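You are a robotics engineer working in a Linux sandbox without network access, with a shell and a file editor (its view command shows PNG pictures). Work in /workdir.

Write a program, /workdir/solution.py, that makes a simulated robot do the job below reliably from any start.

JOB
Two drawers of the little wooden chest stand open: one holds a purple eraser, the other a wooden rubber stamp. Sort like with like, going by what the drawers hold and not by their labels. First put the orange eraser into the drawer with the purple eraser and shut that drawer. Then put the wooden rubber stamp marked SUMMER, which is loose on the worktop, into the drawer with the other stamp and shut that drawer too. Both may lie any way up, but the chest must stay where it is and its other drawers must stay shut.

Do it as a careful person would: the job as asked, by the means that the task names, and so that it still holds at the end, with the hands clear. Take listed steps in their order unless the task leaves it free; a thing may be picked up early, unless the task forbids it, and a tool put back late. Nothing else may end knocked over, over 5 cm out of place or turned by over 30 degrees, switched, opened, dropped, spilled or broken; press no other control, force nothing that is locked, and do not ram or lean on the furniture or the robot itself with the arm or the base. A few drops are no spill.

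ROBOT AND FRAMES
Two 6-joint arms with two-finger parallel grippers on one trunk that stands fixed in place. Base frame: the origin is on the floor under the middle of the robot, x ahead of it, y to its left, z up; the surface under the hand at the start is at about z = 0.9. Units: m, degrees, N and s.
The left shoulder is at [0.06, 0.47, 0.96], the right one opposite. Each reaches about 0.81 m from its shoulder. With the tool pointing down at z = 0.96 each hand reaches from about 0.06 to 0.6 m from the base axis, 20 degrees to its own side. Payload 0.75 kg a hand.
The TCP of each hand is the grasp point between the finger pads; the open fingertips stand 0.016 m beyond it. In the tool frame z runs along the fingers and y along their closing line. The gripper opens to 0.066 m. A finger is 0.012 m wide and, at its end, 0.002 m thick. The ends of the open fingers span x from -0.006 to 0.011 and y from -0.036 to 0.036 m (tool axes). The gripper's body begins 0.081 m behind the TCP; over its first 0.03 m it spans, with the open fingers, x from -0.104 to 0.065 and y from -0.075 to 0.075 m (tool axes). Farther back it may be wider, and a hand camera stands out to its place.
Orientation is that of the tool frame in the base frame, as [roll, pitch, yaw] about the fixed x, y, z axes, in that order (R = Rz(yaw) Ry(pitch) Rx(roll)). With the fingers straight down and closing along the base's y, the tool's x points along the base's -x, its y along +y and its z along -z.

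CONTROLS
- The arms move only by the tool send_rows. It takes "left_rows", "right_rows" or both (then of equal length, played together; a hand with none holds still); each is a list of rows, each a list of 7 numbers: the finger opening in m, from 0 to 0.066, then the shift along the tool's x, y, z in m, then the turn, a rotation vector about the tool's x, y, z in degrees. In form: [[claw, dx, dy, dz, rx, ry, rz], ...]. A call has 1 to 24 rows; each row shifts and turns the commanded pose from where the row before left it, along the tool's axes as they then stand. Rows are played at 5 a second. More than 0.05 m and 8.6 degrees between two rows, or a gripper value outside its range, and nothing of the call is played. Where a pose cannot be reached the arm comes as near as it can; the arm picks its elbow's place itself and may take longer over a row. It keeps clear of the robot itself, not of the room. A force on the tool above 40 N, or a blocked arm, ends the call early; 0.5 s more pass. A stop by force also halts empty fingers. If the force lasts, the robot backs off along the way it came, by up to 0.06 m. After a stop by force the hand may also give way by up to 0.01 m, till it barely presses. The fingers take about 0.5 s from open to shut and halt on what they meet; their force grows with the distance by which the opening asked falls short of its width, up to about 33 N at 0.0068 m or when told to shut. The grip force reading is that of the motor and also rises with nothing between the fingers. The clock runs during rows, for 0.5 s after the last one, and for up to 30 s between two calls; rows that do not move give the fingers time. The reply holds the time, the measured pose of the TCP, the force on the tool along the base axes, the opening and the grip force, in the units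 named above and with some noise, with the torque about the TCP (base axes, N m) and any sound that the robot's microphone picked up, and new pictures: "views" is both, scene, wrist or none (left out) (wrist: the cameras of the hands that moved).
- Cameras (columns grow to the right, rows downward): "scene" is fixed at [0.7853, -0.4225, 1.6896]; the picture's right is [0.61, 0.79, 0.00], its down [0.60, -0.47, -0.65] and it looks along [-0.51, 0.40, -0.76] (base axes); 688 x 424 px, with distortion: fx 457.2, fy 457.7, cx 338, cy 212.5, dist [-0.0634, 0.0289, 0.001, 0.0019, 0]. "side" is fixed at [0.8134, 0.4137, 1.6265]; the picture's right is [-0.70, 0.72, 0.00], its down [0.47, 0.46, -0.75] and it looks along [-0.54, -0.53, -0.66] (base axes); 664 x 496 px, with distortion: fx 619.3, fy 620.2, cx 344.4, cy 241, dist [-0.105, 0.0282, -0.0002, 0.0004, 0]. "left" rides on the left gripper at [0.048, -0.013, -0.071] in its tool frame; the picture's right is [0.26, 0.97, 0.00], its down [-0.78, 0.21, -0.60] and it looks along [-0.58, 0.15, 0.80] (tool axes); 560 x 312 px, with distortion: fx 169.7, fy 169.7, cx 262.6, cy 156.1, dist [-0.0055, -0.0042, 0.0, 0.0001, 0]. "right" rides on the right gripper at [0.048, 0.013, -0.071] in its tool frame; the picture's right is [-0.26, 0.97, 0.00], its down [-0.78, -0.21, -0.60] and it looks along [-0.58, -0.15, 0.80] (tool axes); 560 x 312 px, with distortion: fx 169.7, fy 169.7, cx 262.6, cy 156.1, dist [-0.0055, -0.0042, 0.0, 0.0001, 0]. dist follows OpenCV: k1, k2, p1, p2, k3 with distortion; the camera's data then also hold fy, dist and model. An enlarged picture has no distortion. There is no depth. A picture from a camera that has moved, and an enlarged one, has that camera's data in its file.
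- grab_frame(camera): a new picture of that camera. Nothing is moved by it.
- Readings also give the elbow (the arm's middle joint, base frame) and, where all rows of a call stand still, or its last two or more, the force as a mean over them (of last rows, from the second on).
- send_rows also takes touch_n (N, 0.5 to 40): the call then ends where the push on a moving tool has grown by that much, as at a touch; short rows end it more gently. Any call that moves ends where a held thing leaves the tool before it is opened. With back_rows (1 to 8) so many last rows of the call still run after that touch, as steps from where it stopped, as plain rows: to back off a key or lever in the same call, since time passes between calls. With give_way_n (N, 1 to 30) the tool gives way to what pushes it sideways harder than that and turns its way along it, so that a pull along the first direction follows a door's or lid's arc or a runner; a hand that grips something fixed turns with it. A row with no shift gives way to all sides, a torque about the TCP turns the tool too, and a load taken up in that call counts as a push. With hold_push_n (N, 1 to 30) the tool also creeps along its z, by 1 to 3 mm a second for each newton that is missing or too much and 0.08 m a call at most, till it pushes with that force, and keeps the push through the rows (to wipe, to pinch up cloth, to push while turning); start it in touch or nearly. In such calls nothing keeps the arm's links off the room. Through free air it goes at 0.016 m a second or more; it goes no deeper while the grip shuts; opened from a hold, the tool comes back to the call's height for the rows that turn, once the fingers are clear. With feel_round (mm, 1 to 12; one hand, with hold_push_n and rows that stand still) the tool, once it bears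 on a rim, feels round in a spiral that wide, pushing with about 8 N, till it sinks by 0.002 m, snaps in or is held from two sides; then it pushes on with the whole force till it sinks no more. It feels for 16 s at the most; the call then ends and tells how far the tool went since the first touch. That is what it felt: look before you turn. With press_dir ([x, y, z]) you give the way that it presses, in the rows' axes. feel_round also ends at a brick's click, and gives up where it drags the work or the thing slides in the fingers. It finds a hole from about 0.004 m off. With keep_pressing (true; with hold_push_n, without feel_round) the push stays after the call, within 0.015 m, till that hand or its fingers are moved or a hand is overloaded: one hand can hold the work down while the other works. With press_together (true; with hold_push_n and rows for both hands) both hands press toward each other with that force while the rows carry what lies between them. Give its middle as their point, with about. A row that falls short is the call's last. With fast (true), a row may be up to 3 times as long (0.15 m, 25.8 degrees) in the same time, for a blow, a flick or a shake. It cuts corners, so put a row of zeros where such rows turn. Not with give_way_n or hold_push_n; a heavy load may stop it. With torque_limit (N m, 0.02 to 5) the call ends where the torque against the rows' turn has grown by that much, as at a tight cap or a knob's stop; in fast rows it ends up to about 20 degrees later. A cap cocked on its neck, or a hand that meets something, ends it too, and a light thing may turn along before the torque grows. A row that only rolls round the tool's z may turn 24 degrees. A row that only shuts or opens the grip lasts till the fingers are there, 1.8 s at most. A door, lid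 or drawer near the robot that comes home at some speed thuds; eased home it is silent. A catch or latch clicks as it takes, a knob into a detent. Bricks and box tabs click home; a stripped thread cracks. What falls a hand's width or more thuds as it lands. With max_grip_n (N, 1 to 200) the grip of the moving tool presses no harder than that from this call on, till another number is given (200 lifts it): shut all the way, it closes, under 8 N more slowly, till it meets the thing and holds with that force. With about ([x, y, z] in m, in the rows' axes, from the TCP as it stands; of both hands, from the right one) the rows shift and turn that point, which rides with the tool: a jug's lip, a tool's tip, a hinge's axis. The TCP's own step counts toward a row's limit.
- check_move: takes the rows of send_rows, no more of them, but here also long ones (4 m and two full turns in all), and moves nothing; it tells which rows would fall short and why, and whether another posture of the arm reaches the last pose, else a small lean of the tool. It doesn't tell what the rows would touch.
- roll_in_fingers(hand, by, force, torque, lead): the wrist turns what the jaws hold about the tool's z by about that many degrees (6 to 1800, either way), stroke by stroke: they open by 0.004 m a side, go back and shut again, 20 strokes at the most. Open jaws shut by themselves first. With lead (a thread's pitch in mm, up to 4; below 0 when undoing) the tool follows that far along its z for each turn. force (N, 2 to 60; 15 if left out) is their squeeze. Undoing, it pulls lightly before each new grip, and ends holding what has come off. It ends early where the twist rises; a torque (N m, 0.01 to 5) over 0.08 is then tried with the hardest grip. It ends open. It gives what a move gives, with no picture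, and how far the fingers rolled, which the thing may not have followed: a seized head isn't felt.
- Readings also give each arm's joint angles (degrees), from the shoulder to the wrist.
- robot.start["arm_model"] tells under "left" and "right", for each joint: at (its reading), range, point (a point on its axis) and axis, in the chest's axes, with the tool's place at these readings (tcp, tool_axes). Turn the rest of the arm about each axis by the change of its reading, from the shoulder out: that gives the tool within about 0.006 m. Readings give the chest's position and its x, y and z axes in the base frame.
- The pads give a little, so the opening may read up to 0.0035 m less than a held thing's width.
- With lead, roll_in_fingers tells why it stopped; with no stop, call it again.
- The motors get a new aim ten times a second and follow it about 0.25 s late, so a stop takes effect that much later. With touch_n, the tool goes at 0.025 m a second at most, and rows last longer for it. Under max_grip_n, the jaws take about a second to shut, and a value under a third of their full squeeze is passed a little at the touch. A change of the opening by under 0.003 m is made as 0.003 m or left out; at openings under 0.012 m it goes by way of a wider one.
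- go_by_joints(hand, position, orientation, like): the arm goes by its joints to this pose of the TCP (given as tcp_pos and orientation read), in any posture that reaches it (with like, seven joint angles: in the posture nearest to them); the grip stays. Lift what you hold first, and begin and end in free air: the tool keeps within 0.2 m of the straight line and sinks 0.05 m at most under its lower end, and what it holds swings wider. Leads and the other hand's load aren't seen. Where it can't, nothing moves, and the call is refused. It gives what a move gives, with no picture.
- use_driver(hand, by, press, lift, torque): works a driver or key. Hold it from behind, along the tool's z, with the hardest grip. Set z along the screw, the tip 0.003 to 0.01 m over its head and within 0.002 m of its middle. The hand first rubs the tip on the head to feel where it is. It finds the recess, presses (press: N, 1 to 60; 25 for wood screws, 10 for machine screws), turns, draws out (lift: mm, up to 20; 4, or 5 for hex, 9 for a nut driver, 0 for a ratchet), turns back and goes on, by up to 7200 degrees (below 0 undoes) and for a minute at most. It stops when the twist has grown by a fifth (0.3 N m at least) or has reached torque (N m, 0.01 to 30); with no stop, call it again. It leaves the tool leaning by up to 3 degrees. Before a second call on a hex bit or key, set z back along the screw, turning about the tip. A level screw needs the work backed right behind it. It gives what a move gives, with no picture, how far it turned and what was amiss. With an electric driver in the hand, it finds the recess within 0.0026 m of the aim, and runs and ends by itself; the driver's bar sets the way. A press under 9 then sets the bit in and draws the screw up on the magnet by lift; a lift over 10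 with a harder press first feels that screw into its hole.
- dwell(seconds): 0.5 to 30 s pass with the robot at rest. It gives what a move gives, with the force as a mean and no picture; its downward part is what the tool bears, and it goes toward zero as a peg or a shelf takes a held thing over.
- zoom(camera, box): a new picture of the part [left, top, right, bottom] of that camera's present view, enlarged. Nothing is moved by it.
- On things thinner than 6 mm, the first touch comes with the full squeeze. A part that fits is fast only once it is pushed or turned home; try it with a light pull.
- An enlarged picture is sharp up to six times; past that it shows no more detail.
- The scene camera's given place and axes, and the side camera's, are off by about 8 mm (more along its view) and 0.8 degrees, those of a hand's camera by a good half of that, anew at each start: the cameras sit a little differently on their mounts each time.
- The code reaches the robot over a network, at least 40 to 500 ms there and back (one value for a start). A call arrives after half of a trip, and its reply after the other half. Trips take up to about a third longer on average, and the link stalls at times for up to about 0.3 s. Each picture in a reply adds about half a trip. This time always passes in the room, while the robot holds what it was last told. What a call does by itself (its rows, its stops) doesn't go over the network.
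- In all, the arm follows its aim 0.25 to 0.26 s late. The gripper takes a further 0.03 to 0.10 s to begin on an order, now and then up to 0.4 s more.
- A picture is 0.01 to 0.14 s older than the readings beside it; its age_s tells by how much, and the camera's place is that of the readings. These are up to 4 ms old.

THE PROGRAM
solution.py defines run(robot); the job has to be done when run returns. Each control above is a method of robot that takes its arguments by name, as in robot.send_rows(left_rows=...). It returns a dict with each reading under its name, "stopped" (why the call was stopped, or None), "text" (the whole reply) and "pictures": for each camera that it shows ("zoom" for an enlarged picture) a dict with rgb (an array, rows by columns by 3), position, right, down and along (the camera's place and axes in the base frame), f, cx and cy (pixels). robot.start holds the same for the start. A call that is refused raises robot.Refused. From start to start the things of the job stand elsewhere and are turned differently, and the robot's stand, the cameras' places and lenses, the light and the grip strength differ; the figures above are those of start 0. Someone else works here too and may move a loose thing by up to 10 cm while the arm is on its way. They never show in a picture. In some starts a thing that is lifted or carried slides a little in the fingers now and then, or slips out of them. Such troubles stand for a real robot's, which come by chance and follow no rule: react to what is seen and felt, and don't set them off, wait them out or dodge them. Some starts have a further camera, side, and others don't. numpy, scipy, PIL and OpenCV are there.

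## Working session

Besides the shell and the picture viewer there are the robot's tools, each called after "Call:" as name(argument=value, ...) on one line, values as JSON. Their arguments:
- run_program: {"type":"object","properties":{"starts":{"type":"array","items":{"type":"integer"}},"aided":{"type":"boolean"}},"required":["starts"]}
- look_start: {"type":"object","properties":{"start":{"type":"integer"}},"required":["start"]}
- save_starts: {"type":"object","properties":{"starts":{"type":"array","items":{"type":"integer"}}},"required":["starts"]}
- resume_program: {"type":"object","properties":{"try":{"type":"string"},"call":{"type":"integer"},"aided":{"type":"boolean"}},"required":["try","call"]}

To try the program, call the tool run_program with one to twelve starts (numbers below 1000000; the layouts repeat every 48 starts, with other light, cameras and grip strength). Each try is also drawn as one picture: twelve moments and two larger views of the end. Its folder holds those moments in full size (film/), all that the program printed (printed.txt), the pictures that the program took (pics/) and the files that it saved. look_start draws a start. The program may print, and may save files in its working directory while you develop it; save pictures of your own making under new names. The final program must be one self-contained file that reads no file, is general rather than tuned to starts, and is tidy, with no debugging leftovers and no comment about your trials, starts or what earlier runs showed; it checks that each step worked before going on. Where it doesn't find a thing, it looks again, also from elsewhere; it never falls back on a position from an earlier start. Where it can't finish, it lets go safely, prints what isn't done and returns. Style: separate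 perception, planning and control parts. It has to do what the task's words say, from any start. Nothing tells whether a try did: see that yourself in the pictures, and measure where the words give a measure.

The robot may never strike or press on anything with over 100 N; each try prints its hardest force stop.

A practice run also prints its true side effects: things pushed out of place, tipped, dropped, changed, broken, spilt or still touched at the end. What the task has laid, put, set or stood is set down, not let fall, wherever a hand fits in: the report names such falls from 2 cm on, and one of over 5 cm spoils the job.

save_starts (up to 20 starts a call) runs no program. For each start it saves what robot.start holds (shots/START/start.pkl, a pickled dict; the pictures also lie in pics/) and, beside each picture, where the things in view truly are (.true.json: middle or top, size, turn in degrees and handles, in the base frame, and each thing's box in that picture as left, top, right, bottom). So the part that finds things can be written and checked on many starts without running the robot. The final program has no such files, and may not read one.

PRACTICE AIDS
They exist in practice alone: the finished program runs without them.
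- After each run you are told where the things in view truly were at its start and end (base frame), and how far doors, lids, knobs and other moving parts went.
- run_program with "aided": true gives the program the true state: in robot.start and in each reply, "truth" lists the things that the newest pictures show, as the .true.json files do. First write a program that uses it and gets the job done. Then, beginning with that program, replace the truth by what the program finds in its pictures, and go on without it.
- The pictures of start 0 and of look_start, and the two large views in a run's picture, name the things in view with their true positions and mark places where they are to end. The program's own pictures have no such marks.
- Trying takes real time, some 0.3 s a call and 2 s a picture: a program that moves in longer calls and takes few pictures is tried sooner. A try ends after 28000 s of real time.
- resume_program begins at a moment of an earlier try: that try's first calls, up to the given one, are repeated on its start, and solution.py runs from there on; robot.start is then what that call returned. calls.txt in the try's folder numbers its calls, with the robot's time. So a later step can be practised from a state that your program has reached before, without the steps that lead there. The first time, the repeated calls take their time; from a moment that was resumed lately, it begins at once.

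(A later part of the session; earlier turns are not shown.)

Call:
run_program(starts=[144,146,154,163], aided=true)

```text
start 144: the program ran to its end; ended at 447 s after 192 calls; force stops 0; side effects: none; picture: runs/021_start144/film.png
truly, at the start (base frame, m): eraser middle [0.448, -0.297, 0.906], turned -9.0 degrees; inside of the tags drawer top [0.521, -0.029, 0.958], turned -90.0 degrees; tags drawer middle [0.518, -0.029, 0.97], slid to 0.075 (shut 0.0, open 0.075); summer stamp middle [0.321, 0.223, 0.913], turned 38.0 degrees; inside of the gems drawer top [0.521, 0.05, 0.958], turned -90.0 degrees; gems drawer middle [0.518, 0.05, 0.97], slid to 0.075 (shut 0.0, open 0.075); foam square middle [0.533, 0.406, 0.901], turned -90.0 degrees; foam square middle [0.533, 0.393, 0.901], turned -90.0 degrees; foam square middle [0.533, 0.381, 0.901], turned -90.0 degrees; foam square middle [0.545, 0.406, 0.901], turned -90.0 degrees; foam square middle [0.533, 0.369, 0.901], turned -90.0 degrees; foam square middle [0.545, 0.393, 0.901], turned -90.0 degrees; foam square middle [0.545, 0.381, 0.901], turned -90.0 degrees; eraser middle [0.54, -0.028, 0.964], turned -90.0 degrees; foam square middle [0.545, 0.369, 0.901], turned -90.0 degrees; foam square middle [0.558, 0.406, 0.901], turned -90.0 degrees
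truly, at the end (base frame, m): eraser middle [0.582, -0.028, 0.964], turned -93.0 degrees; inside of the tags drawer top [0.605, -0.029, 0.958], turned -90.0 degrees; tags drawer middle [0.603, -0.029, 0.97], slid to 0.0 (shut 0.0, open 0.075); summer stamp middle [0.582, 0.047, 0.972], turned 102.0 degrees; inside of the gems drawer top [0.605, 0.05, 0.958], turned -90.0 degrees; gems drawer middle [0.603, 0.05, 0.97], slid to 0.0 (shut 0.0, open 0.075); foam square middle [0.533, 0.406, 0.901], turned -90.0 degrees; foam square middle [0.533, 0.393, 0.901], turned -90.0 degrees; foam square middle [0.533, 0.381, 0.901], turned -90.0 degrees; foam square middle [0.533, 0.369, 0.901], turned -90.0 degrees; foam square middle [0.545, 0.406, 0.901], turned -90.0 degrees; foam square middle [0.545, 0.393, 0.901], turned -90.0 degrees; foam square middle [0.545, 0.381, 0.901], turned -90.0 degrees; foam square middle [0.545, 0.369, 0.901], turned -90.0 degrees; foam square middle [0.558, 0.406, 0.901], turned -90.0 degrees; foam square middle [0.545, 0.356, 0.901], turned -90.0 degrees
truly, parts that move: tags drawer slides from 0 (shut) to 75 (open) mm: 75 at the start, -0 to 75 on the way, 0 at the end; gems drawer slides from 0 (shut) to 75 (open) mm: 75 at the start, -0 to 75 on the way, 0 at the end; buttons drawer slides from 0 (shut) to 75 (open) mm: 0 at the start, 0 to 0 on the way, 0 at the end; spares drawer slides from 0 (shut) to 75 (open) mm: 0 at the start, 0 to 0 on the way, 0 at the end; studs drawer slides from 0 (shut) to 75 (open) mm: 0 at the start, 0 to 0 on the way, 0 at the end; top middle drawer unit drawer slides from 0 (shut) to 475 (open) mm: 0 at the start, 0 to 0 on the way, 0 at the end; top right drawer unit drawer slides from 0 (shut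) to 475 (open) mm: 0 at the start, 0 to 0 on the way, 0 at the end; scraps drawer slides from 0 (shut) to 75 (open) mm: 0 at the start, 0 to 0 on the way, 0 at the end
Trying again: the orange eraser isn't where it was.
Trying again: the right arm can't reach.
Trying again: the orange eraser sat badly in the hand.
Trying again: dropped for practice.
Done: put the orange eraser with the purple eraser
Done: shut the purple eraser's drawer
Trying again: dropped for practice.
Done: put the SUMMER stamp with the other stamp
Done: shut the other stamp's drawer
cpu 171 calls 192

start 146: the program ran to its end; ended at 620 s after 253 calls; force stops 0; side effects: none; picture: runs/021_start146/film.png
truly, at the start (base frame, m): eraser middle [0.389, -0.231, 0.906], turned -40.0 degrees; inside of the tags drawer top [0.521, -0.079, 0.958], turned -90.0 degrees; tags drawer middle [0.518, -0.079, 0.97], slid to 0.075 (shut 0.0, open 0.075); summer stamp middle [0.349, 0.214, 0.913], turned -122.0 degrees; inside of the gems drawer top [0.521, 0.0, 0.958], turned -90.0 degrees; gems drawer middle [0.518, 0.0, 0.97], slid to 0.075 (shut 0.0, open 0.075); foam square middle [0.533, 0.356, 0.901], turned -90.0 degrees; eraser middle [0.54, -0.078, 0.964], turned -90.0 degrees; foam square middle [0.533, 0.343, 0.901], turned -90.0 degrees; foam square middle [0.545, 0.356, 0.901], turned -90.0 degrees; foam square middle [0.533, 0.331, 0.901], turned -90.0 degrees; foam square middle [0.545, 0.343, 0.901], turned -90.0 degrees; foam square middle [0.533, 0.318, 0.901], turned -90.0 degrees; foam square middle [0.558, 0.356, 0.901], turned -90.0 degrees; foam square middle [0.545, 0.331, 0.901], turned -90.0 degrees; school stamp middle [0.54, 0.0, 0.971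], turned -90.0 degrees
truly, at the end (base frame, m): eraser middle [0.588, -0.082, 0.969], turned 66.0 degrees; tags drawer middle [0.597, -0.081, 0.97], slid to 0.0001 (shut 0.0, open 0.075); summer stamp middle [0.58, -0.004, 0.971], turned 82.0 degrees; gems drawer middle [0.596, -0.002, 0.97], slid to 0.0 (shut 0.0, open 0.075); foam square middle [0.533, 0.356, 0.901], turned -90.0 degrees; foam square middle [0.533, 0.343, 0.901], turned -90.0 degrees; foam square middle [0.533, 0.331, 0.901], turned -90.0 degrees; foam square middle [0.545, 0.356, 0.901], turned -90.0 degrees; foam square middle [0.533, 0.318, 0.901], turned -90.0 degrees; foam square middle [0.545, 0.343, 0.901], turned -90.0 degrees; foam square middle [0.545, 0.331, 0.901], turned -90.0 degrees; foam square middle [0.558, 0.356, 0.901], turned -90.0 degrees; foam square middle [0.545, 0.318, 0.901], turned -90.0 degrees; foam square middle [0.558, 0.343, 0.901], turned -90.0 degrees; foam square middle [0.558, 0.331, 0.901], turned -90.0 degrees; foam square middle [0.545, 0.306, 0.901], turned -90.0 degrees
truly, parts that move: tags drawer slides from 0 (shut) to 75 (open) mm: 75 at the start, -0 to 75 on the way, 0.1 at the end; gems drawer slides from 0 (shut) to 75 (open) mm: 75 at the start, -0 to 75 on the way, 0 at the end; buttons drawer slides from 0 (shut) to 75 (open) mm: 0 at the start, 0 to 0 on the way, 0 at the end; spares drawer slides from 0 (shut) to 75 (open) mm: 0 at the start, 0 to 0 on the way, 0 at the end; studs drawer slides from 0 (shut) to 75 (open) mm: 0 at the start, 0 to 0 on the way, 0 at the end; top middle drawer unit drawer slides from 0 (shut) to 475 (open) mm: 0 at the start, 0 to 0 on the way, 0 at the end; scraps drawer slides from 0 (shut) to 75 (open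) mm: 0 at the start, 0 to 0 on the way, 0 at the end; top right drawer unit drawer slides from 0 (shut) to 475 (open) mm: 0 at the start, 0 to 0 on the way, 0 at the end
Trying again: dropped for practice.
Trying again: the right arm stopped in row 3 (right hand): the held thing left the tool.
Trying again: dropped for practice.
Done: put the orange eraser with the purple eraser
Done: shut the purple eraser's drawer
Trying again: dropped for practice.
Done: put the SUMMER stamp with the other stamp
Done: shut the other stamp's drawer
cpu 257 calls 253

start 154: the program ran to its end; ended at 397 s after 170 calls; force stops 0; side effects: none; picture: runs/021_start154/film.png
truly, at the start (base frame, m): eraser middle [0.416, -0.158, 0.906], turned -45.0 degrees; inside of the tags drawer top [0.521, -0.129, 0.958], turned -90.0 degrees; tags drawer middle [0.518, -0.129, 0.97], slid to 0.075 (shut 0.0, open 0.075); summer stamp middle [0.435, 0.213, 0.913], turned 143.0 degrees; inside of the gems drawer top [0.521, -0.05, 0.958], turned -90.0 degrees; gems drawer middle [0.518, -0.05, 0.97], slid to 0.075 (shut 0.0, open 0.075); eraser middle [0.54, -0.128, 0.964], turned -90.0 degrees; school stamp middle [0.54, -0.05, 0.971], turned -90.0 degrees; foam square middle [0.533, 0.306, 0.901], turned -90.0 degrees; foam square middle [0.533, 0.293, 0.901], turned -90.0 degrees; foam square middle [0.545, 0.306, 0.901], turned -90.0 degrees; foam square middle [0.533, 0.281, 0.901], turned -90.0 degrees; foam square middle [0.545, 0.293, 0.901], turned -90.0 degrees; foam square middle [0.558, 0.306, 0.901], turned -90.0 degrees; trim chest middle [0.6, -0.05, 0.952], turned -90.0 degrees; foam square middle [0.533, 0.268, 0.901], turned -90.0 degrees
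truly, at the end (base frame, m): eraser middle [0.591, -0.142, 0.97], turned 169.0 degrees; tags drawer middle [0.597, -0.127, 0.97], slid to 0.0 (shut 0.0, open 0.075); summer stamp middle [0.588, -0.044, 0.972], turned 86.0 degrees; gems drawer middle [0.598, -0.049, 0.97], slid to 0.0 (shut 0.0, open 0.075); foam square middle [0.533, 0.306, 0.901], turned -90.0 degrees; foam square middle [0.533, 0.293, 0.901], turned -90.0 degrees; foam square middle [0.545, 0.306, 0.901], turned -90.0 degrees; foam square middle [0.533, 0.281, 0.901], turned -90.0 degrees; foam square middle [0.545, 0.293, 0.901], turned -90.0 degrees; foam square middle [0.533, 0.268, 0.901], turned -90.0 degrees; foam square middle [0.558, 0.306, 0.901], turned -90.0 degrees; foam square middle [0.545, 0.281, 0.901], turned -90.0 degrees; foam square middle [0.558, 0.293, 0.901], turned -90.0 degrees; foam square middle [0.545, 0.268, 0.901], turned -90.0 degrees; foam square middle [0.57, 0.306, 0.901], turned -90.0 degrees; foam square middle [0.558, 0.281, 0.901], turned -90.0 degrees
truly, parts that move: tags drawer slides from 0 (shut) to 75 (open) mm: 75 at the start, -0 to 75 on the way, 0 at the end; gems drawer slides from 0 (shut) to 75 (open) mm: 75 at the start, -0 to 75 on the way, 0 at the end; spares drawer slides from 0 (shut) to 75 (open) mm: 0 at the start, 0 to 0 on the way, 0 at the end; studs drawer slides from 0 (shut) to 75 (open) mm: 0 at the start, 0 to 0 on the way, 0 at the end; buttons drawer slides from 0 (shut) to 75 (open) mm: 0 at the start, 0 to 0 on the way, 0 at the end; scraps drawer slides from 0 (shut) to 75 (open) mm: 0 at the start, 0 to 0 on the way, 0 at the end
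Trying again: dropped for practice.
Done: put the orange eraser with the purple eraser
Done: shut the purple eraser's drawer
Trying again: the SUMMER stamp isn't where it was.
Trying again: dropped for practice.
Done: put the SUMMER stamp with the other stamp
Done: shut the other stamp's drawer
cpu 146 calls 170

start 163: the program ran to its end; ended at 760 s after 327 calls; force stops 0; side effects: none; picture: runs/021_start163/film.png
truly, at the start (base frame, m): eraser middle [0.406, -0.295, 0.906], turned 145.0 degrees; inside of the tags drawer top [0.521, -0.179, 0.958], turned -90.0 degrees; tags drawer middle [0.518, -0.179, 0.97], slid to 0.075 (shut 0.0, open 0.075); summer stamp middle [0.484, -0.072, 0.913], turned -100.0 degrees; inside of the gems drawer top [0.521, -0.1, 0.958], turned -90.0 degrees; gems drawer middle [0.518, -0.1, 0.97], slid to 0.075 (shut 0.0, open 0.075); eraser middle [0.54, -0.178, 0.964], turned -90.0 degrees; school stamp middle [0.54, -0.1, 0.971], turned -90.0 degrees; scraps drawer middle [0.593, -0.179, 0.92], slid to 0.0 (shut 0.0, open 0.075); trim chest middle [0.6, -0.1, 0.952], turned -90.0 degrees; buttons drawer middle [0.593, -0.021, 0.97], slid to 0.0 (shut 0.0, open 0.075); top left drawer unit drawer middle [0.477, 0.55, 0.779], slid to 0.0 (shut 0.0, open 0.475)
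truly, at the end (base frame, m): eraser middle [0.586, -0.181, 0.964], turned -90.0 degrees; tags drawer middle [0.598, -0.179, 0.97], slid to 0.0 (shut 0.0, open 0.075); summer stamp middle [0.471, -0.073, 0.914], turned -92.0 degrees; inside of the gems drawer top [0.525, -0.101, 0.958], turned -89.0 degrees; gems drawer middle [0.523, -0.101, 0.97], slid to 0.075 (shut 0.0, open 0.075); foam square middle [0.533, 0.256, 0.901], turned -90.0 degrees; top left drawer unit drawer middle [0.477, 0.55, 0.779], slid to 0.0 (shut 0.0, open 0.475); foam square middle [0.533, 0.243, 0.901], turned -90.0 degrees; foam square middle [0.533, 0.231, 0.901], turned -90.0 degrees
truly, parts that move: tags drawer slides from 0 (shut) to 75 (open) mm: 75 at the start, -0 to 75 on the way, 0 at the end; gems drawer slides from 0 (shut) to 75 (open) mm: 75 at the start, 75 to 75 on the way, 75 at the end; scraps drawer slides from 0 (shut) to 75 (open) mm: 0 at the start, 0 to 0 on the way, 0 at the end; buttons drawer slides from 0 (shut) to 75 (open) mm: 0 at the start, 0 to 0 on the way, 0 at the end; top left drawer unit drawer slides from 0 (shut) to 475 (open) mm: 0 at the start, 0 to 0 on the way, 0 at the end; studs drawer slides from 0 (shut) to 75 (open) mm: 0 at the start, 0 to 0 on the way, 0 at the end; spares drawer slides from 0 (shut) to 75 (open) mm: 0 at the start, 0 to 0 on the way, 0 at the end; second middle drawer unit drawer slides from 0 (shut) to 475 (open) mm: 0 at the start, 0 to 0 on the way, 0 at the end
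Trying again: dropped for practice.
Done: put the orange eraser with the purple eraser
Done: shut the purple eraser's drawer
Trying again: the SUMMER stamp isn't where it was.
Trying again: the SUMMER stamp isn't where it was.
Trying again: the SUMMER stamp isn't where it was.
Trying again: the SUMMER stamp isn't where it was.
Trying again: the SUMMER stamp isn't where it was.
Trying again: the SUMMER stamp isn't where it was.
Trying again: the SUMMER stamp isn't where it was.
Trying again: the SUMMER stamp isn't where it was.
Trying again: the SUMMER stamp isn't where it was.
Trying again: the SUMMER stamp isn't where it was.
Trying again: the SUMMER stamp isn't where it was.
Trying again: the SUMMER stamp isn't where it was.
Giving up, as the SUMMER stamp isn't where it was. Not done: put the SUMMER stamp with the other stamp; shut the other stamp's drawer.
cpu 348 calls 327
```

```bash
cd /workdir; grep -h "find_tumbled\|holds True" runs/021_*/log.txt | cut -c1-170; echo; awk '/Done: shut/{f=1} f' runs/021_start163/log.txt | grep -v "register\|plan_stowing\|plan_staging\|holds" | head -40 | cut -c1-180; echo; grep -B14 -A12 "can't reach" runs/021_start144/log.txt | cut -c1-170
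```

```text
  [91] find_tumbled  f35 mk 0.97 sh 0.83 n 87 su 0.6 -> [490.4 -24.5 963.2] rpy[ -0.  -1. -94.] ERR [ 0.5  0.5 -0.8] yaw-1 T(0)
   holds True [-34.2 -46.4  69. ]
  [165] find_tumbled  f63 mk 0.88 sh 0.89 n 169 su 1.7 -> [494.2  52.7 972.3] rpy[ 84.   2. 101.] ERR [2.4 0.6 0.3] yaw0 T(90)
   holds True [-26.8  26.   87.7]
  [67] find_tumbled  f26 mk 0.93 sh 0.82 n 133 su 0.5 -> [536.5 -65.3 988.2] rpy[ 180.   64. -174.] ERR [ 0.4 -0.1  0.2] yaw-0 T(117)
  [133] find_tumbled  f50 mk 0.97 sh 0.78 n 133 su 1.2 -> [516.2 -81.8 969.4] rpy[89.  0. 65.] ERR [0.2 0.3 0.4] yaw-1 T(90)
   holds True [-18.1 -49.7  80. ]
  [228] find_tumbled  f86 mk 0.97 sh 0.97 n 129 su 0.9 -> [509.4  -2.4 972.4] rpy[-0.  0. 81.] ERR [-0.7  0.6  1.4] yaw-1 T(0)
   holds True [-25.5  27.8  85. ]
  [52] find_tumbled  f22 mk 0.96 sh 0.80 n 129 su 0.2 -> [ 506.6 -139.   971.3] rpy[ -3.  12. 170.] ERR [0.  1.1 1.3] yaw1 T(168)
   holds True [  0.1 -77.3  83.5]
  [144] find_tumbled  f58 mk 0.88 sh 0.90 n 106 su 2.6 -> [503.9 -40.5 972.3] rpy[87.  0. 86.] ERR [0.8 0.5 0.3] yaw-0 T(90)
   holds True [-21.2  31.9  86.4]
  [64] find_tumbled  f26 mk 0.97 sh 0.75 n 118 su 0.5 -> [ 514.1 -187.   964.7] rpy[  4.   0. -90.] ERR [0.4 2.5 0.7] yaw-0 T(180)
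   holds True [-27.8 -48.1  70.9]

>> Done: shut the purple eraser's drawer
[86] glance 0 
  [93] find_thing side f38 mk 0.03 sh 0.70 n 41 su 1.4 corr [0. 0. 0.] 0.0 -> None
  [97] find_thing scene f40 mk 0.96 sh 0.73 n 86 su 2.1 corr [-0.2 -0.1 -0.4] 0.0 -> [488.8 -80.7 913.1] rpy[-0. -0. 81.] ERR [-0.3  1.3  0.1] yaw1 T(0)
[99] plan_pick -> None
[99] drag SUMMER stamp 
  plan_drag -2.1 [22.1 -2.6 29. ] rpy[-143.   35.  113.]
  plan_drag -2.1 [17.4  1.1 27.2] rpy[-130.   31.  141.]
  [102] find_again right f42 mk 0.97 sh 0.63 n 101 su 0.7 corr [0.  1.7 3.8] 1.4 -> [489.6 -81.1 913.1] rpy[-0.  0. 80.] ERR [0.6 0.8 0.1] yaw-1 T(0)
    [103] line e[-0.9  0.3 -1.1] F[-6. -8.  3.] w0.0 b41
  [104] find_again right f43 mk 0.97 sh 0.57 n 92 su 0.6 corr [-1.3  0.4  0.1] 0.3 -> [489.8 -81.  913.1] rpy[-0.  0. 80.] ERR [0.8 0.9 0.1] yaw-1 T(0)
    [105] line e[0.1 0.7 1.6] F[-0.  2.  5.] w0.0 b41
    [106] push T[0.0, 75.0] ch[603. -99. 952.] y-90 t0 ff [-0. -0. -7.] e [ 3.2  0.5 -0.2] F [ 5.4 13.2 11. ] w0.0
    [108] push T[0.0, 75.0] ch[603. -99. 952.] y-90 t0 ff [-0. -0. -7.] e [  1.    0.8 -10.1] F [ 9.2 21.1 -4.2] w0.0
    [109] line e[-1.3  0.2 -1.7] F[  1.  -2. -10.] w0.0 b67
    [110] line e[ 0.5 -0.4 -2.5] F[ 1. -1. -9.] w0.0 b65
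  [111] find_again right f44 mk 0.43 sh 0.13 n 20 su 1.1 corr [0. 0. 0.] 0.0 -> None
>> Trying again: the SUMMER stamp isn't where it was.
[112] locate SUMMER stamp
  [115] find_thing right f46 mk 0.97 sh 0.65 n 72 su 1.5 corr [ 0.9 -0.3 -0.7] 0.2 -> [474.  -82.9 914. ] rpy[-90.  -0.  87.] ERR [-0.1  0.2  0. ] yaw-1 T(90)
[115] plan_pick -> None
[115] drag SUMMER stamp 
  plan_drag -2.1 [ 6.9  3.2 28.4] rpy[133.  24. -46.]
  plan_drag -2.3 [10.3  2.3 26.3] rpy[-132.    3.  164.]
  [119] find_again left f47 mk 0.93 sh 0.82 n 132 su 2.0 corr [-0.9 -5.4 -5.5] 6.6 -> [471.3 -77.1 914. ] rpy[-90.   0.  89.] ERR [-2.7  6.   0. ] yaw2 T(90)
    [120] line e[ 0.8  0.1 -0.7] F[-12.  13.   2.] w0.0 b63
  [121] find_again left f48 mk 0.93 sh 0.65 n 79 su 0.6 corr [ 2.5  1.6 -0.6] 0.4 -> [471.1 -77.2 914. ] rpy[-90.   0.  90.] ERR [-2.9  6.   0. ] yaw2 T(90)
    [122] line e[0.4 0.5 2.7] F[-12.  14.   2.] w0.0 b58
    [123] line e[ 0.2 -1.  -0.6] F[-14.  13.   0.] w0.0 b57
    [124] push T[0.0, 75.0] ch[ 604. -100.  952.] y-89 t0 ff [-0. -0. -7.] e [ 1.9 -2.3 -1.5] F [ 3.3 -2.6  8.1] w0.0
    [125] push T[0.0, 75.0] ch[ 604. -100.  952.] y-89 t0 ff [-0. -0. -7.] e [ -0.3  -0.2 -12.1] F [-8.6 12.3  2.5] w0.0
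    [126] line e[-0.2  1.4  0.5] F[ 0. -1. -9.] w0.0 b53
    [127] line e[ 0.7 -0.6 -1. ] F[ 13. -19.  -2.] w0.0 b62
  [128] find_again left f49 mk 0.11 sh 0.11 n 17 su 3.9 corr [0. 0. 0.] 0.0 -> None
>> Trying again: the SUMMER stamp isn't where it was.
[129] locate SUMMER stamp
  [132] find_thing left f51 mk 0.07 sh 0.96 n 20 su 3.0 corr [0. 0. 0.] 0.0 -> None
  [136] find_thing side f53 mk 0.97 sh 0.58 n 86 su 2.7 corr [-0.   0.2 -0.2] 0.0 -> [472.6 -79.5 914. ] rpy[-90.  -0.  87.] ERR [-0.9 -0.8  0. ] yaw1 T(90)
[136] plan_pick -> None
[136] drag SUMMER stamp 

[31] plan_pick -> right [-18.5  17.6] None
[31] pick orange eraser right  [-18.5  17.6]
  [33] find_again right f15 mk 0.97 sh 0.81 n 133 su 0.7 corr [ 0.3  0.  -0.9] 0.3 -> [ 480.4 -360.   906. ] rpy[ -0.   0. -12.] ERR [ 7.9 -2.   0. ] yaw1 T(0)
    [34] line e[1.1 1.7 1.4] F[2. 1. 6.] w39.9 b88
    [35] line e[0.2 0.5 0.9] F[16.  6.  1.] w39.9 b89
  [36] find_again right f16 mk 0.97 sh 0.74 n 121 su 1.4 corr [1.  0.  0.6] 0.5 -> [ 480.  -360.1  906. ] rpy[  0.  -0. -12.] ERR [ 7.6 -2.1 -0. ] yaw1 T(0)
    [37] line e[ 0.2 -0.1 -0.1] F[3. 2. 8.] w39.9 b90
    [39] line e[ 0.2 -0.3  0.5] F[  0.  -1. -10.] w21.0 b90
    [40] line e[-0.3  0.3  0.6] F[ -0.  -0. -10.] w21.0 b88
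[40] put_in purple eraser
  [41] find_held right f17 mk 0.97 sh 0.80 n 87 su 0.5 -> [20.7  0.2  8.8] rpy[180. -18. 180.] ERR [ 7.3 -2.8 -1.3] yaw1 T(1)
  plan_release 4.6 [-36.  -78.9  38.4 -20.   -2.5   4. ]
  [43] find_held right f18 mk 0.97 sh 0.68 n 80 su 3.1 -> [21.4  0.5 28.7] rpy[-179.   23. -179.] ERR [ 6.4 -1.1  1.2] yaw2 T(61)
  [44] register right f19 mk 0.50 sh 0.77 n 122 su 1.2 corr [-6.8  1.5 -1.2] 1.5 -> True
>> Trying again: the right arm can't reach.
    [45] line e[-0.2  0.2  0.1] F[ -9. -10.  -3.] w20.7 b55
[46] put_in purple eraser
  [47] find_held right f20 mk 0.97 sh 0.71 n 85 su 0.1 -> [21.3  0.4 28.7] rpy[-179.   23. -179.] ERR [-0.7  0.1  0.8] yaw-1 T(62)
  plan_release -2.6 [-35.9 -71.6 192.   -4.  -15.5   4.7]
[47] set_down 
  plan_staging -0.5 [320.8 -46.7 906. ] rpy[  0.   0. 166.]
  [50] find_held right f21 mk 0.97 sh 0.71 n 84 su 0.6 -> [20.5  0.3 29.4] rpy[-180.   28. -179.] ERR [ 1.6 -3.1  2.2] yaw-0 T(5)
  [51] register right f22 mk 0.00 sh 0.00 n 0 su inf corr [0. 0. 0.] 0.0 -> False
    [52] line e[-1.2  0.3  1. ] F[-1.  4.  6.] w20.7 b69
[52] let_go 0.0400
    [54] line e[ 0.  -0.3  0.6] F[-0. -2. -9.] w39.9 b64
>> Trying again: the orange eraser sat badly in the hand.
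```

```bash
cd /workdir && wc -l parts/*.py && cat dev/build.sh && cat parts/50_planning.py
```

```text
   158 parts/10_geometry.py
   245 parts/20_models.py
    51 parts/25_kinematics.py
   284 parts/30_fit.py
   107 parts/35_cameras.py
   294 parts/40_search.py
   345 parts/50_planning.py
   125 parts/60_control.py
   557 parts/70_job.py
  2166 total
#!/bin/bash
cd /workdir; cat parts/*.py > solution.py; [ "$1" = dev ] && cat dev/wrap.py >> solution.py; python -m py_compile solution.py
# =============================================================================
# Planning. Scores are in mm of clearance, less penalties.
# =============================================================================

DOWN = turn("y", 180)
STAND_OFF = 0.085                                      # how far back the hand stops for a look at what it goes for


def maximise(score, bounds, samples=3000, rounds=14):
    """The best score within the bounds, and its parameters. score takes a stack of parameter rows."""
    rng = np.random.default_rng(0)
    low, high = np.transpose(bounds)
    x = rng.random((samples, len(low)))
    values = score(low + x * (high - low))
    for k, reach in enumerate(np.geomspace(0.12, 0.008, rounds)):
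        count, leaders = max(1, 16 >> (k * 5 // rounds)), []
        for i in np.argsort(-values):
            if all(np.abs(x[i] - x[j]).max() > 1.5 * reach for j in leaders):
                leaders.append(i)
                if len(leaders) == count:
                    break
        near = np.repeat(x[leaders], samples // 10 // count, 0)
        near = np.clip(near + reach * rng.normal(size=near.shape) * (rng.random(near.shape) < 0.6), 0, 1)
        x, values = np.r_[x[leaders], near], np.r_[values[leaders], score(low + near * (high - low))]
    return values.max(), low + x[values.argmax()] * (high - low)


def shortfall(value, wanted):
    return np.maximum(wanted - value, 0)


def strain(kinematics, tools):
    """A penalty for poses with the arm stretched or near its joints' limits, and a large one beyond them."""
    joints = kinematics.inverse(tools)
    room = kinematics.room(joints)
    return 0.15 * shortfall(room, 14) + 3 * shortfall(room, 1) + 0.12 * shortfall(joints[..., 2] / DEG, 36)


def tightness(clearance):
    """A penalty for a small clearance, which grows fast where the hand might touch."""
    return shortfall(clearance, 7) + 2 * shortfall(clearance, 2)


def where_reachable(strains, function, *stacks):
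    """The function of those rows of the stacks whose strain is bearable, less the strain."""
    values, fair = np.full(len(strains), -30.0), strains < 25
    if fair.any():
        values[fair] = np.maximum(function(*(stack[fair] for stack in stacks)), -30)
    return values - strains


def backed(tools, distance):
    return tools @ shift(z=-distance)


class Room:
    """What the hand has to keep clear of: the worktop, the chest and the things whose places are known."""

    BODY_POINTS = np.concatenate([box_frame_points(box, 0.014) for box in Gripper.BODY])

    def __init__(self, chest=None, things=(), clutter=None, hollow=False):
        self.clutter = clutter
        self.parts = [(frame, [thing.box()]) for thing, frame in things]
        if chest is not None:
            self.parts.append((chest.frame, chest.solids(hollow)))

    def distance(self, frames, points):
        """For each pose, the least distance in mm of these points from anything but the worktop."""
        least = np.full(len(frames), 50 * MM)
        for frame, boxes in self.parts:
            local = carry(inverse(frame) @ frames, points).astype(np.float32)
            low, high = local.min(1) - 0.02, local.max(1) + 0.02
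            for box in np.asarray(boxes):
                near = np.all((low < box[1]) & (high > box[0]), 1)
                if near.any():
                    least[near] = np.minimum(least[near], box_distance(local[near], [box]).min(1))
        return least / MM

    def height(self, frames, points):
        return (carry(frames, points)[..., 2].min(1) - TABLE_Z) / MM

    def hand(self, tools, opening):
        """The hand's clearance in each pose. Its body needs more than the fingers, which may near the worktop."""
        body = np.minimum(self.distance(tools, self.BODY_POINTS), self.height(tools, self.BODY_POINTS))
        for frame, boxes in self.parts:
            corners = carry(inverse(tools) @ frame, np.concatenate([box_corners(box) for box in boxes]))
            body = np.minimum(body, box_distance(corners, Gripper.BODY).min(1) / MM)
        return np.minimum(body - 5, self.distance(tools, Gripper.finger_points(opening)))

    def travel(self, tools, opening, load):
        """The least clearance on a way through free air. load: points that ride with the tool."""
        points = np.r_[Gripper.finger_points(opening), load]
        return min(self.hand(tools, opening).min(), self.distance(tools, points).min(), self.height(tools, points).min())


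def plan_route(kinematics, room, start, goal, opening, load):
    """Joint positions that lead to the goal through free air, over the obstacles if need be; or None."""
    def clearance(path):
        joints = np.concatenate([np.linspace(a, b, 30) for a, b in zip(path, path[1:])])
        return room.travel(kinematics.forward(joints), opening, load)

    wanted = min(20, room.travel(kinematics.forward(np.array([start, goal])), opening, load) - 1)
    rise = np.eye(6)[1] * DEG
    paths = [[start, goal]] + [[start, start + a * rise, goal + b * rise, goal]
                               for a, b in ((0, 6), (6, 0), (6, 6), (12, 6), (6, 12), (14, 14), (26, 26))]
    for least in (wanted, min(wanted, 4)):
        for path in paths:
            if clearance(path) >= least:
                return path[1:]
    return None


def plan_look(kinematics, room, target, distance, lean, azimuth):
    """A score and a pose of the open hand that points at the target from about this distance.

    Its camera is to look from about this side, and this far from straight above.
    """
    def tools(x):
        return backed(pose(target) @ turn("z", x[:, 0]) @ turn("y", -x[:, 1]) @ turn("z", x[:, 2]) @ DOWN, x[:, 3])

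    def score(x):
        poses = tools(x)
        aside = np.linalg.norm(unit(carry(poses, Gripper.EYE[None])[:, 0] - target) - wanted, axis=1) / DEG
        clear = where_reachable(strain(kinematics, poses), lambda t: np.minimum(room.hand(t, Gripper.OPEN), 20), poses)
        return clear - 20 - 0.15 * aside - 0.012 * np.abs(x[:, 2]) - 40 * np.abs(x[:, 3] - distance)

    wanted = (turn("z", azimuth) @ turn("y", -lean))[:3, 2]
    bounds = [(azimuth - 70, azimuth + 70), (lean - 30, lean + 25), (-180, 180), (0.7 * distance, 1.2 * distance)]
    value, x = maximise(score, bounds, 800, 8)
    return value, tools(x[None])[0]


class Grasp:
    """How to take a thing: across its width, with the hand leaning along it.

    The poses given to it are the thing's own, turned about its length by roll so that the width lies along y.
    """

    def __init__(self, thing, roll, spare=18 * MM):
        self.roll, self.half = roll, np.abs(thing.half @ roll[:3, :3])
        self.opening = 2 * self.half[1] + spare
        self.bounds = [(-58, 58), (8 * MM - self.half[0], self.half[0] - 8 * MM)]
        self.points = box_frame_points([-self.half, self.half], 6 * MM)

    def tools(self, x):
        """The tool in the thing's frame, for rows of lean and place along the thing."""
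        height = np.maximum(2 * self.half[2] - 10 * MM, (3 + 5 * np.abs(np.sin(x[:, 0] * DEG))) * MM)
        return shift(x[:, 1], 0, height - self.half[2]) @ turn("y", x[:, 0]) @ DOWN @ pose(-Gripper.TIP)

    def cost(self, x):
        return 0.008 * np.abs(x[:, 0]) + 0.04 * np.abs(x[:, 1]) / MM

    def ways_out(self, room, frames, tools):
        """The clearance that a thing keeps or gains when drawn back along the hand, more flatly or straight up;
        and these directions."""
        ways = np.array([-tools[:, :3, 2], unit(-tools[:, :3, 2] * [1, 1, 0.2]), np.broadcast_to(UP, (len(tools), 3))])
        clearances = [np.min([room.distance(pose(way * d) @ frames, self.points) for d in (0.01, 0.02, 0.04, 0.06)], 0)
                      for way in ways]
        return clearances + shortfall(room.distance(frames, self.points), 6) - [[0], [1], [1]], ways

    def on_level(self, kinematics, room, frames, tools):
        """The score, at most zero, of taking the thing from these poses or setting it down there."""
        def clear(frames, tools):
            hand = np.minimum(room.hand(tools, self.opening), room.hand(backed(tools, 0.03), self.opening))
            return -tightness(np.minimum(hand, self.ways_out(room, frames, tools)[0].max(0)))

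        strains = 0.5 * (strain(kinematics, tools) + strain(kinematics, backed(tools, STAND_OFF)))
        return where_reachable(strains, clear, frames, tools)

    def either_way(self, kinematics, room, frames, tools):
        """The score of the better of the two ways round, and for each the turn of the thing's frame that it means."""
        flips = turn("z", [0, 180])
        scores = [self.on_level(kinematics, room, frames @ flip, frames @ flip @ tools) for flip in flips]
        return np.max(scores, 0), flips[np.argmax(scores, 0)]


class Berth:
    """The free room in an open drawer, for a thing with these half sizes."""

    GAP, HEADROOM = 4 * MM, 14 * MM

    def __init__(self, chest, column, resident, half):
        self.chest, self.column, self.half, self.release = chest, column, half, 2 * half[1] + 4 * MM
        self.core = box_frame_points(shrunk([-half, half], Thing.ROUNDING), 5 * MM)
        self.resident_front, self.resident_top = resident[:, 0].min(), resident[:, 2].max()
        may_overlap = self.resident_top + 2 * half[2] < Chest.CEILING - 4 * MM
        y, inner = Chest.COLUMNS[column], Chest.HALF - Chest.WALL
        self.low = np.array([Chest.WALL - chest.out[column], y - inner])
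        self.high = np.array([0 if may_overlap else min(self.resident_front, 0), y + inner])
        self.bounds = [*((self.low + self.high)[:, None] / 2 + [-8 * MM, 8 * MM]), (-200, 200), (-22, 22), (-22, 22),
                       (self.GAP, 16 * MM)]

    def poses(self, x):
        """The thing's pose at release in the chest's frame, for rows of x, y, heading, pitch, roll and gap below."""
        frames = shift(x[:, 0], x[:, 1]) @ turn("z", x[:, 2]) @ turn("y", x[:, 3]) @ turn("x", x[:, 4])
        points = carry(frames, self.core)
        over = (points[..., 0] > self.resident_front - 2 * Thing.ROUNDING) & (self.high[0] > self.resident_front)
        frames[:, 2, 3] = (np.where(over, self.resident_top, Chest.FLOOR) - points[..., 2]).max(1) + Thing.ROUNDING + x[:, 5]
        return frames

    def tool(self, row, height, grip):
        """The pose of the tool that holds the thing this high over its place."""
        return shift(z=height) @ self.chest.frame @ self.poses(row[None])[0] @ grip

    def margin(self, frames):
        """How far the thing stays from the walls on its way down to each pose in the chest's frame, in mm."""
        flat = carry(frames, self.core)[..., :2]
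        return (np.minimum(flat - self.low, self.high - flat).min((1, 2)) - Thing.ROUNDING) / MM

    def finger_margin(self, tools):
        """How far the opened fingers stay inside the drawer or above its rim, in mm."""
        points = carry(inverse(self.chest.frame) @ tools, Gripper.finger_points(self.release))
        inside = np.minimum(points[..., :2] - self.low, [0, self.high[1]] - points[..., :2]).min(-1)
        above = points[..., 2] - Chest.RIM
        return np.where((inside > 0) & (above > 0), np.hypot(inside, above), np.maximum(inside, above)).min(1) / MM

    def rise(self, frames):
        """How far the thing has to rise from each pose in the chest's frame to clear the chest."""
        return Chest.BODY[1, 2] + self.HEADROOM + Thing.ROUNDING - carry(frames, self.core)[..., 2].min(1)

    def score(self, kinematics, room, x, grips):
        """The score of letting go at these rows (see poses), with the tool at grips in the thing's frame."""
        def clear(frames, tools):
            both = np.array([self.margin(frames), self.finger_margin(tools)])
            fair = both.min(0) > 0
            if fair.any():
                both[1, fair] = np.minimum(both[1, fair], room.hand(tools[fair], self.release))
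            return np.minimum(both.min(0), 7) + 0.1 * (np.minimum(both.max(0), 10) - 10) - shortfall(both.min(0), 2)

        frames = self.poses(x)
        tools = self.chest.frame @ frames @ grips
        strains = 0.5 * (strain(kinematics, tools) + strain(kinematics, shift(z=self.rise(frames)) @ tools))
        drop = (frames[:, 2, 3] - Chest.FLOOR - self.half[2]) / MM
        cost = 0.1 * shortfall(9, drop) + 0.5 * shortfall(14, drop) + 0.015 * np.abs(x[:, 3:5]).sum(1)
        return where_reachable(strains, clear, frames, tools) - cost


def plan_taking(kinematics, room, grasp, frame):
    """The score and the row of the grasp that best takes a thing from this pose, whatever comes after."""
    def score(x):
        return grasp.either_way(kinematics, room, np.broadcast_to(frame, (len(x), 4, 4)), grasp.tools(x))[0]

    return maximise(score, grasp.bounds, 400, 6)


def plan_stowing(kinematics, room, grasp, berth, frame):
    """The best grasp that puts a thing from this pose (None: from any) into the drawer: score and grasp's row."""
    def score(x):
        grips = grasp.tools(x)
        values = berth.score(kinematics, room, x[:, 2:], grips) - grasp.cost(x)
        if frame is not None:
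            fair, taking = values > -15, np.full(len(x), -30.0)
            frames = np.broadcast_to(frame, grips.shape)
            taking[fair] = np.maximum(grasp.either_way(kinematics, room, frames[fair], grips[fair])[0], -30)
            values += taking
        return values

    value, x = maximise(score, grasp.bounds + berth.bounds, 6000, 18)
    return value, x[:2]


def plan_release(kinematics, room, berth, grip, earlier):
    """The best place in the drawer for a thing held like this, with a heading like that of an earlier row: score and row."""
    bounds = list(berth.bounds)
    if earlier is not None:
        bounds[2] = (earlier[2] - 15, earlier[2] + 15)
    return maximise(lambda x: berth.score(kinematics, room, x, grip), bounds, 2000, 14)


def plan_staging(kinematics, room, chest, grasp, grips, bounds, more):
    """A pose on the free worktop before the chest to set a thing down in: score, pose and the grasp's row.

    grips gives the tool in the thing's frame for rows within the bounds; more scores the rows and poses further.
    """
    def poses(x):
        return chest.frame @ shift(x[:, -3], x[:, -2], grasp.half[2]) @ turn("z", x[:, -1])

    def score(x):
        frames = poses(x)
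        setting = grasp.on_level(kinematics, room, frames, frames @ grips(x))
        crowding = shortfall(room.distance(frames, grasp.points), 45) + 30 * room.clutter(carry(frames, patch)).mean(1)
        return setting + more(x, frames) - crowding - 5 * np.abs(x[:, -2])

    patch = box_grid([(-0.05, -0.035, -grasp.half[2]), (0.05, 0.035, 0)], (9, 7, 1))
    near = max(-0.24, 0.32 - chest.frame[0, 3])
    value, x = maximise(score, bounds + [(near, near + 0.11), (-0.2, 0.2), (-180, 180)], 2000, 10)
    return value, poses(x[None])[0], x[:-3]


def plan_drag(kinematics, room, chest, grasp, frame):
    """How to draw a thing away from the chest with the shut fingers pressed on its top.

    Gives the score, the tool in the thing's frame and the shift of both.
    """
    fingers, half, points = Gripper.finger_points(0), grasp.half, grasp.points

    def tools(x):
        turned = turn("z", x[:, 2]) @ turn("y", -x[:, 3]) @ turn("z", x[:, 4]) @ DOWN
        tips = carry(turned, fingers)
        return shift(x[:, 0], x[:, 1], half[2]) @ pose(-tips[np.arange(len(x)), tips[..., 2].argmin(1)]) @ turned

    def ways(x):
        return (chest.frame @ turn("z", x[:, 5]))[:, :3, 0] * -0.08

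    def clear(x, pressing, way):
        hand = [room.hand(t, 0) for t in (pressing, backed(pressing, 0.03), pose(way / 2) @ pressing, pose(way) @ pressing)]
        thing = [room.distance(pose(share * way) @ frame, points) + slack for share in (0.15, 0.3, 0.6, 1)]
        borne = [x[:, :2], x[:, :2] + 1.3 * half[2] * (unit(way) @ frame[:3, :2])]
        foothold = np.min((half[:2] - np.abs(borne)) / MM, (0, 2))
        crowding = 30 * room.clutter(carry(pose(way) @ frame, points * [1, 1, 0] - [0, 0, half[2]])).mean(1)
        return -tightness(np.min(hand + thing, 0)) - tightness(foothold) - crowding

    def score(x):
        pressing, way = frame @ tools(x), ways(x)
        strains = sum(strain(kinematics, t) for t in (pressing, backed(pressing, STAND_OFF), pose(way) @ pressing)) / 3
        cost = 0.01 * (x[:, 3] + np.abs(x[:, 4]) + 2 * np.abs(x[:, 5])) + 0.05 * np.abs(x[:, 0]) / MM
        return where_reachable(strains, clear, x, pressing, way) - cost

    slack = shortfall(room.distance(frame[None], points), 6)
    bounds = [(-half[0], half[0]), (-half[1], half[1]), (-180, 180), (0, 60), (-180, 180), (-50, 50)]
    value, x = maximise(score, bounds, 4000, 14)
    return value, tools(x[None])[0], pose(ways(x[None])[0])


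def plan_push(kinematics, chest, column, opening):
    """The score and the pose, in the chest's frame, in which the fingers hold a drawer's knob once it is home."""
    head = (4 * MM - Chest.KNOB_LENGTH, Chest.COLUMNS[column], Chest.KNOB_Z)
    outs = np.linspace(0, chest.out[column], 3)

    def tools(x):
        return pose(head) @ turn("x", x[:, 0]) @ turn("y", x[:, 1]) @ DOWN @ shift(z=4 * MM) @ pose(-Gripper.TIP)

    def clear(home):
        return np.min([Room(chest.with_out(column, out)).hand(chest.frame @ shift(-out) @ home, opening) for out in outs], 0)

    def score(x):
        home, first = chest.frame @ tools(x), backed(chest.frame @ shift(-outs[-1]) @ tools(x), 0.04)
        bend = kinematics.inverse(home)[:, 2] / DEG
        strains = 0.5 * (strain(kinematics, home) + strain(kinematics, first)) + 0.06 * shortfall(bend, 65)
        return where_reachable(strains, lambda t: np.minimum(clear(t), 7), tools(x)) - 0.02 * np.abs(x[:, 1] + 45)

    value, x = maximise(score, [(-180, 180), (-170, -10)], 1000, 8)
    return value, tools(x[None])[0]
```

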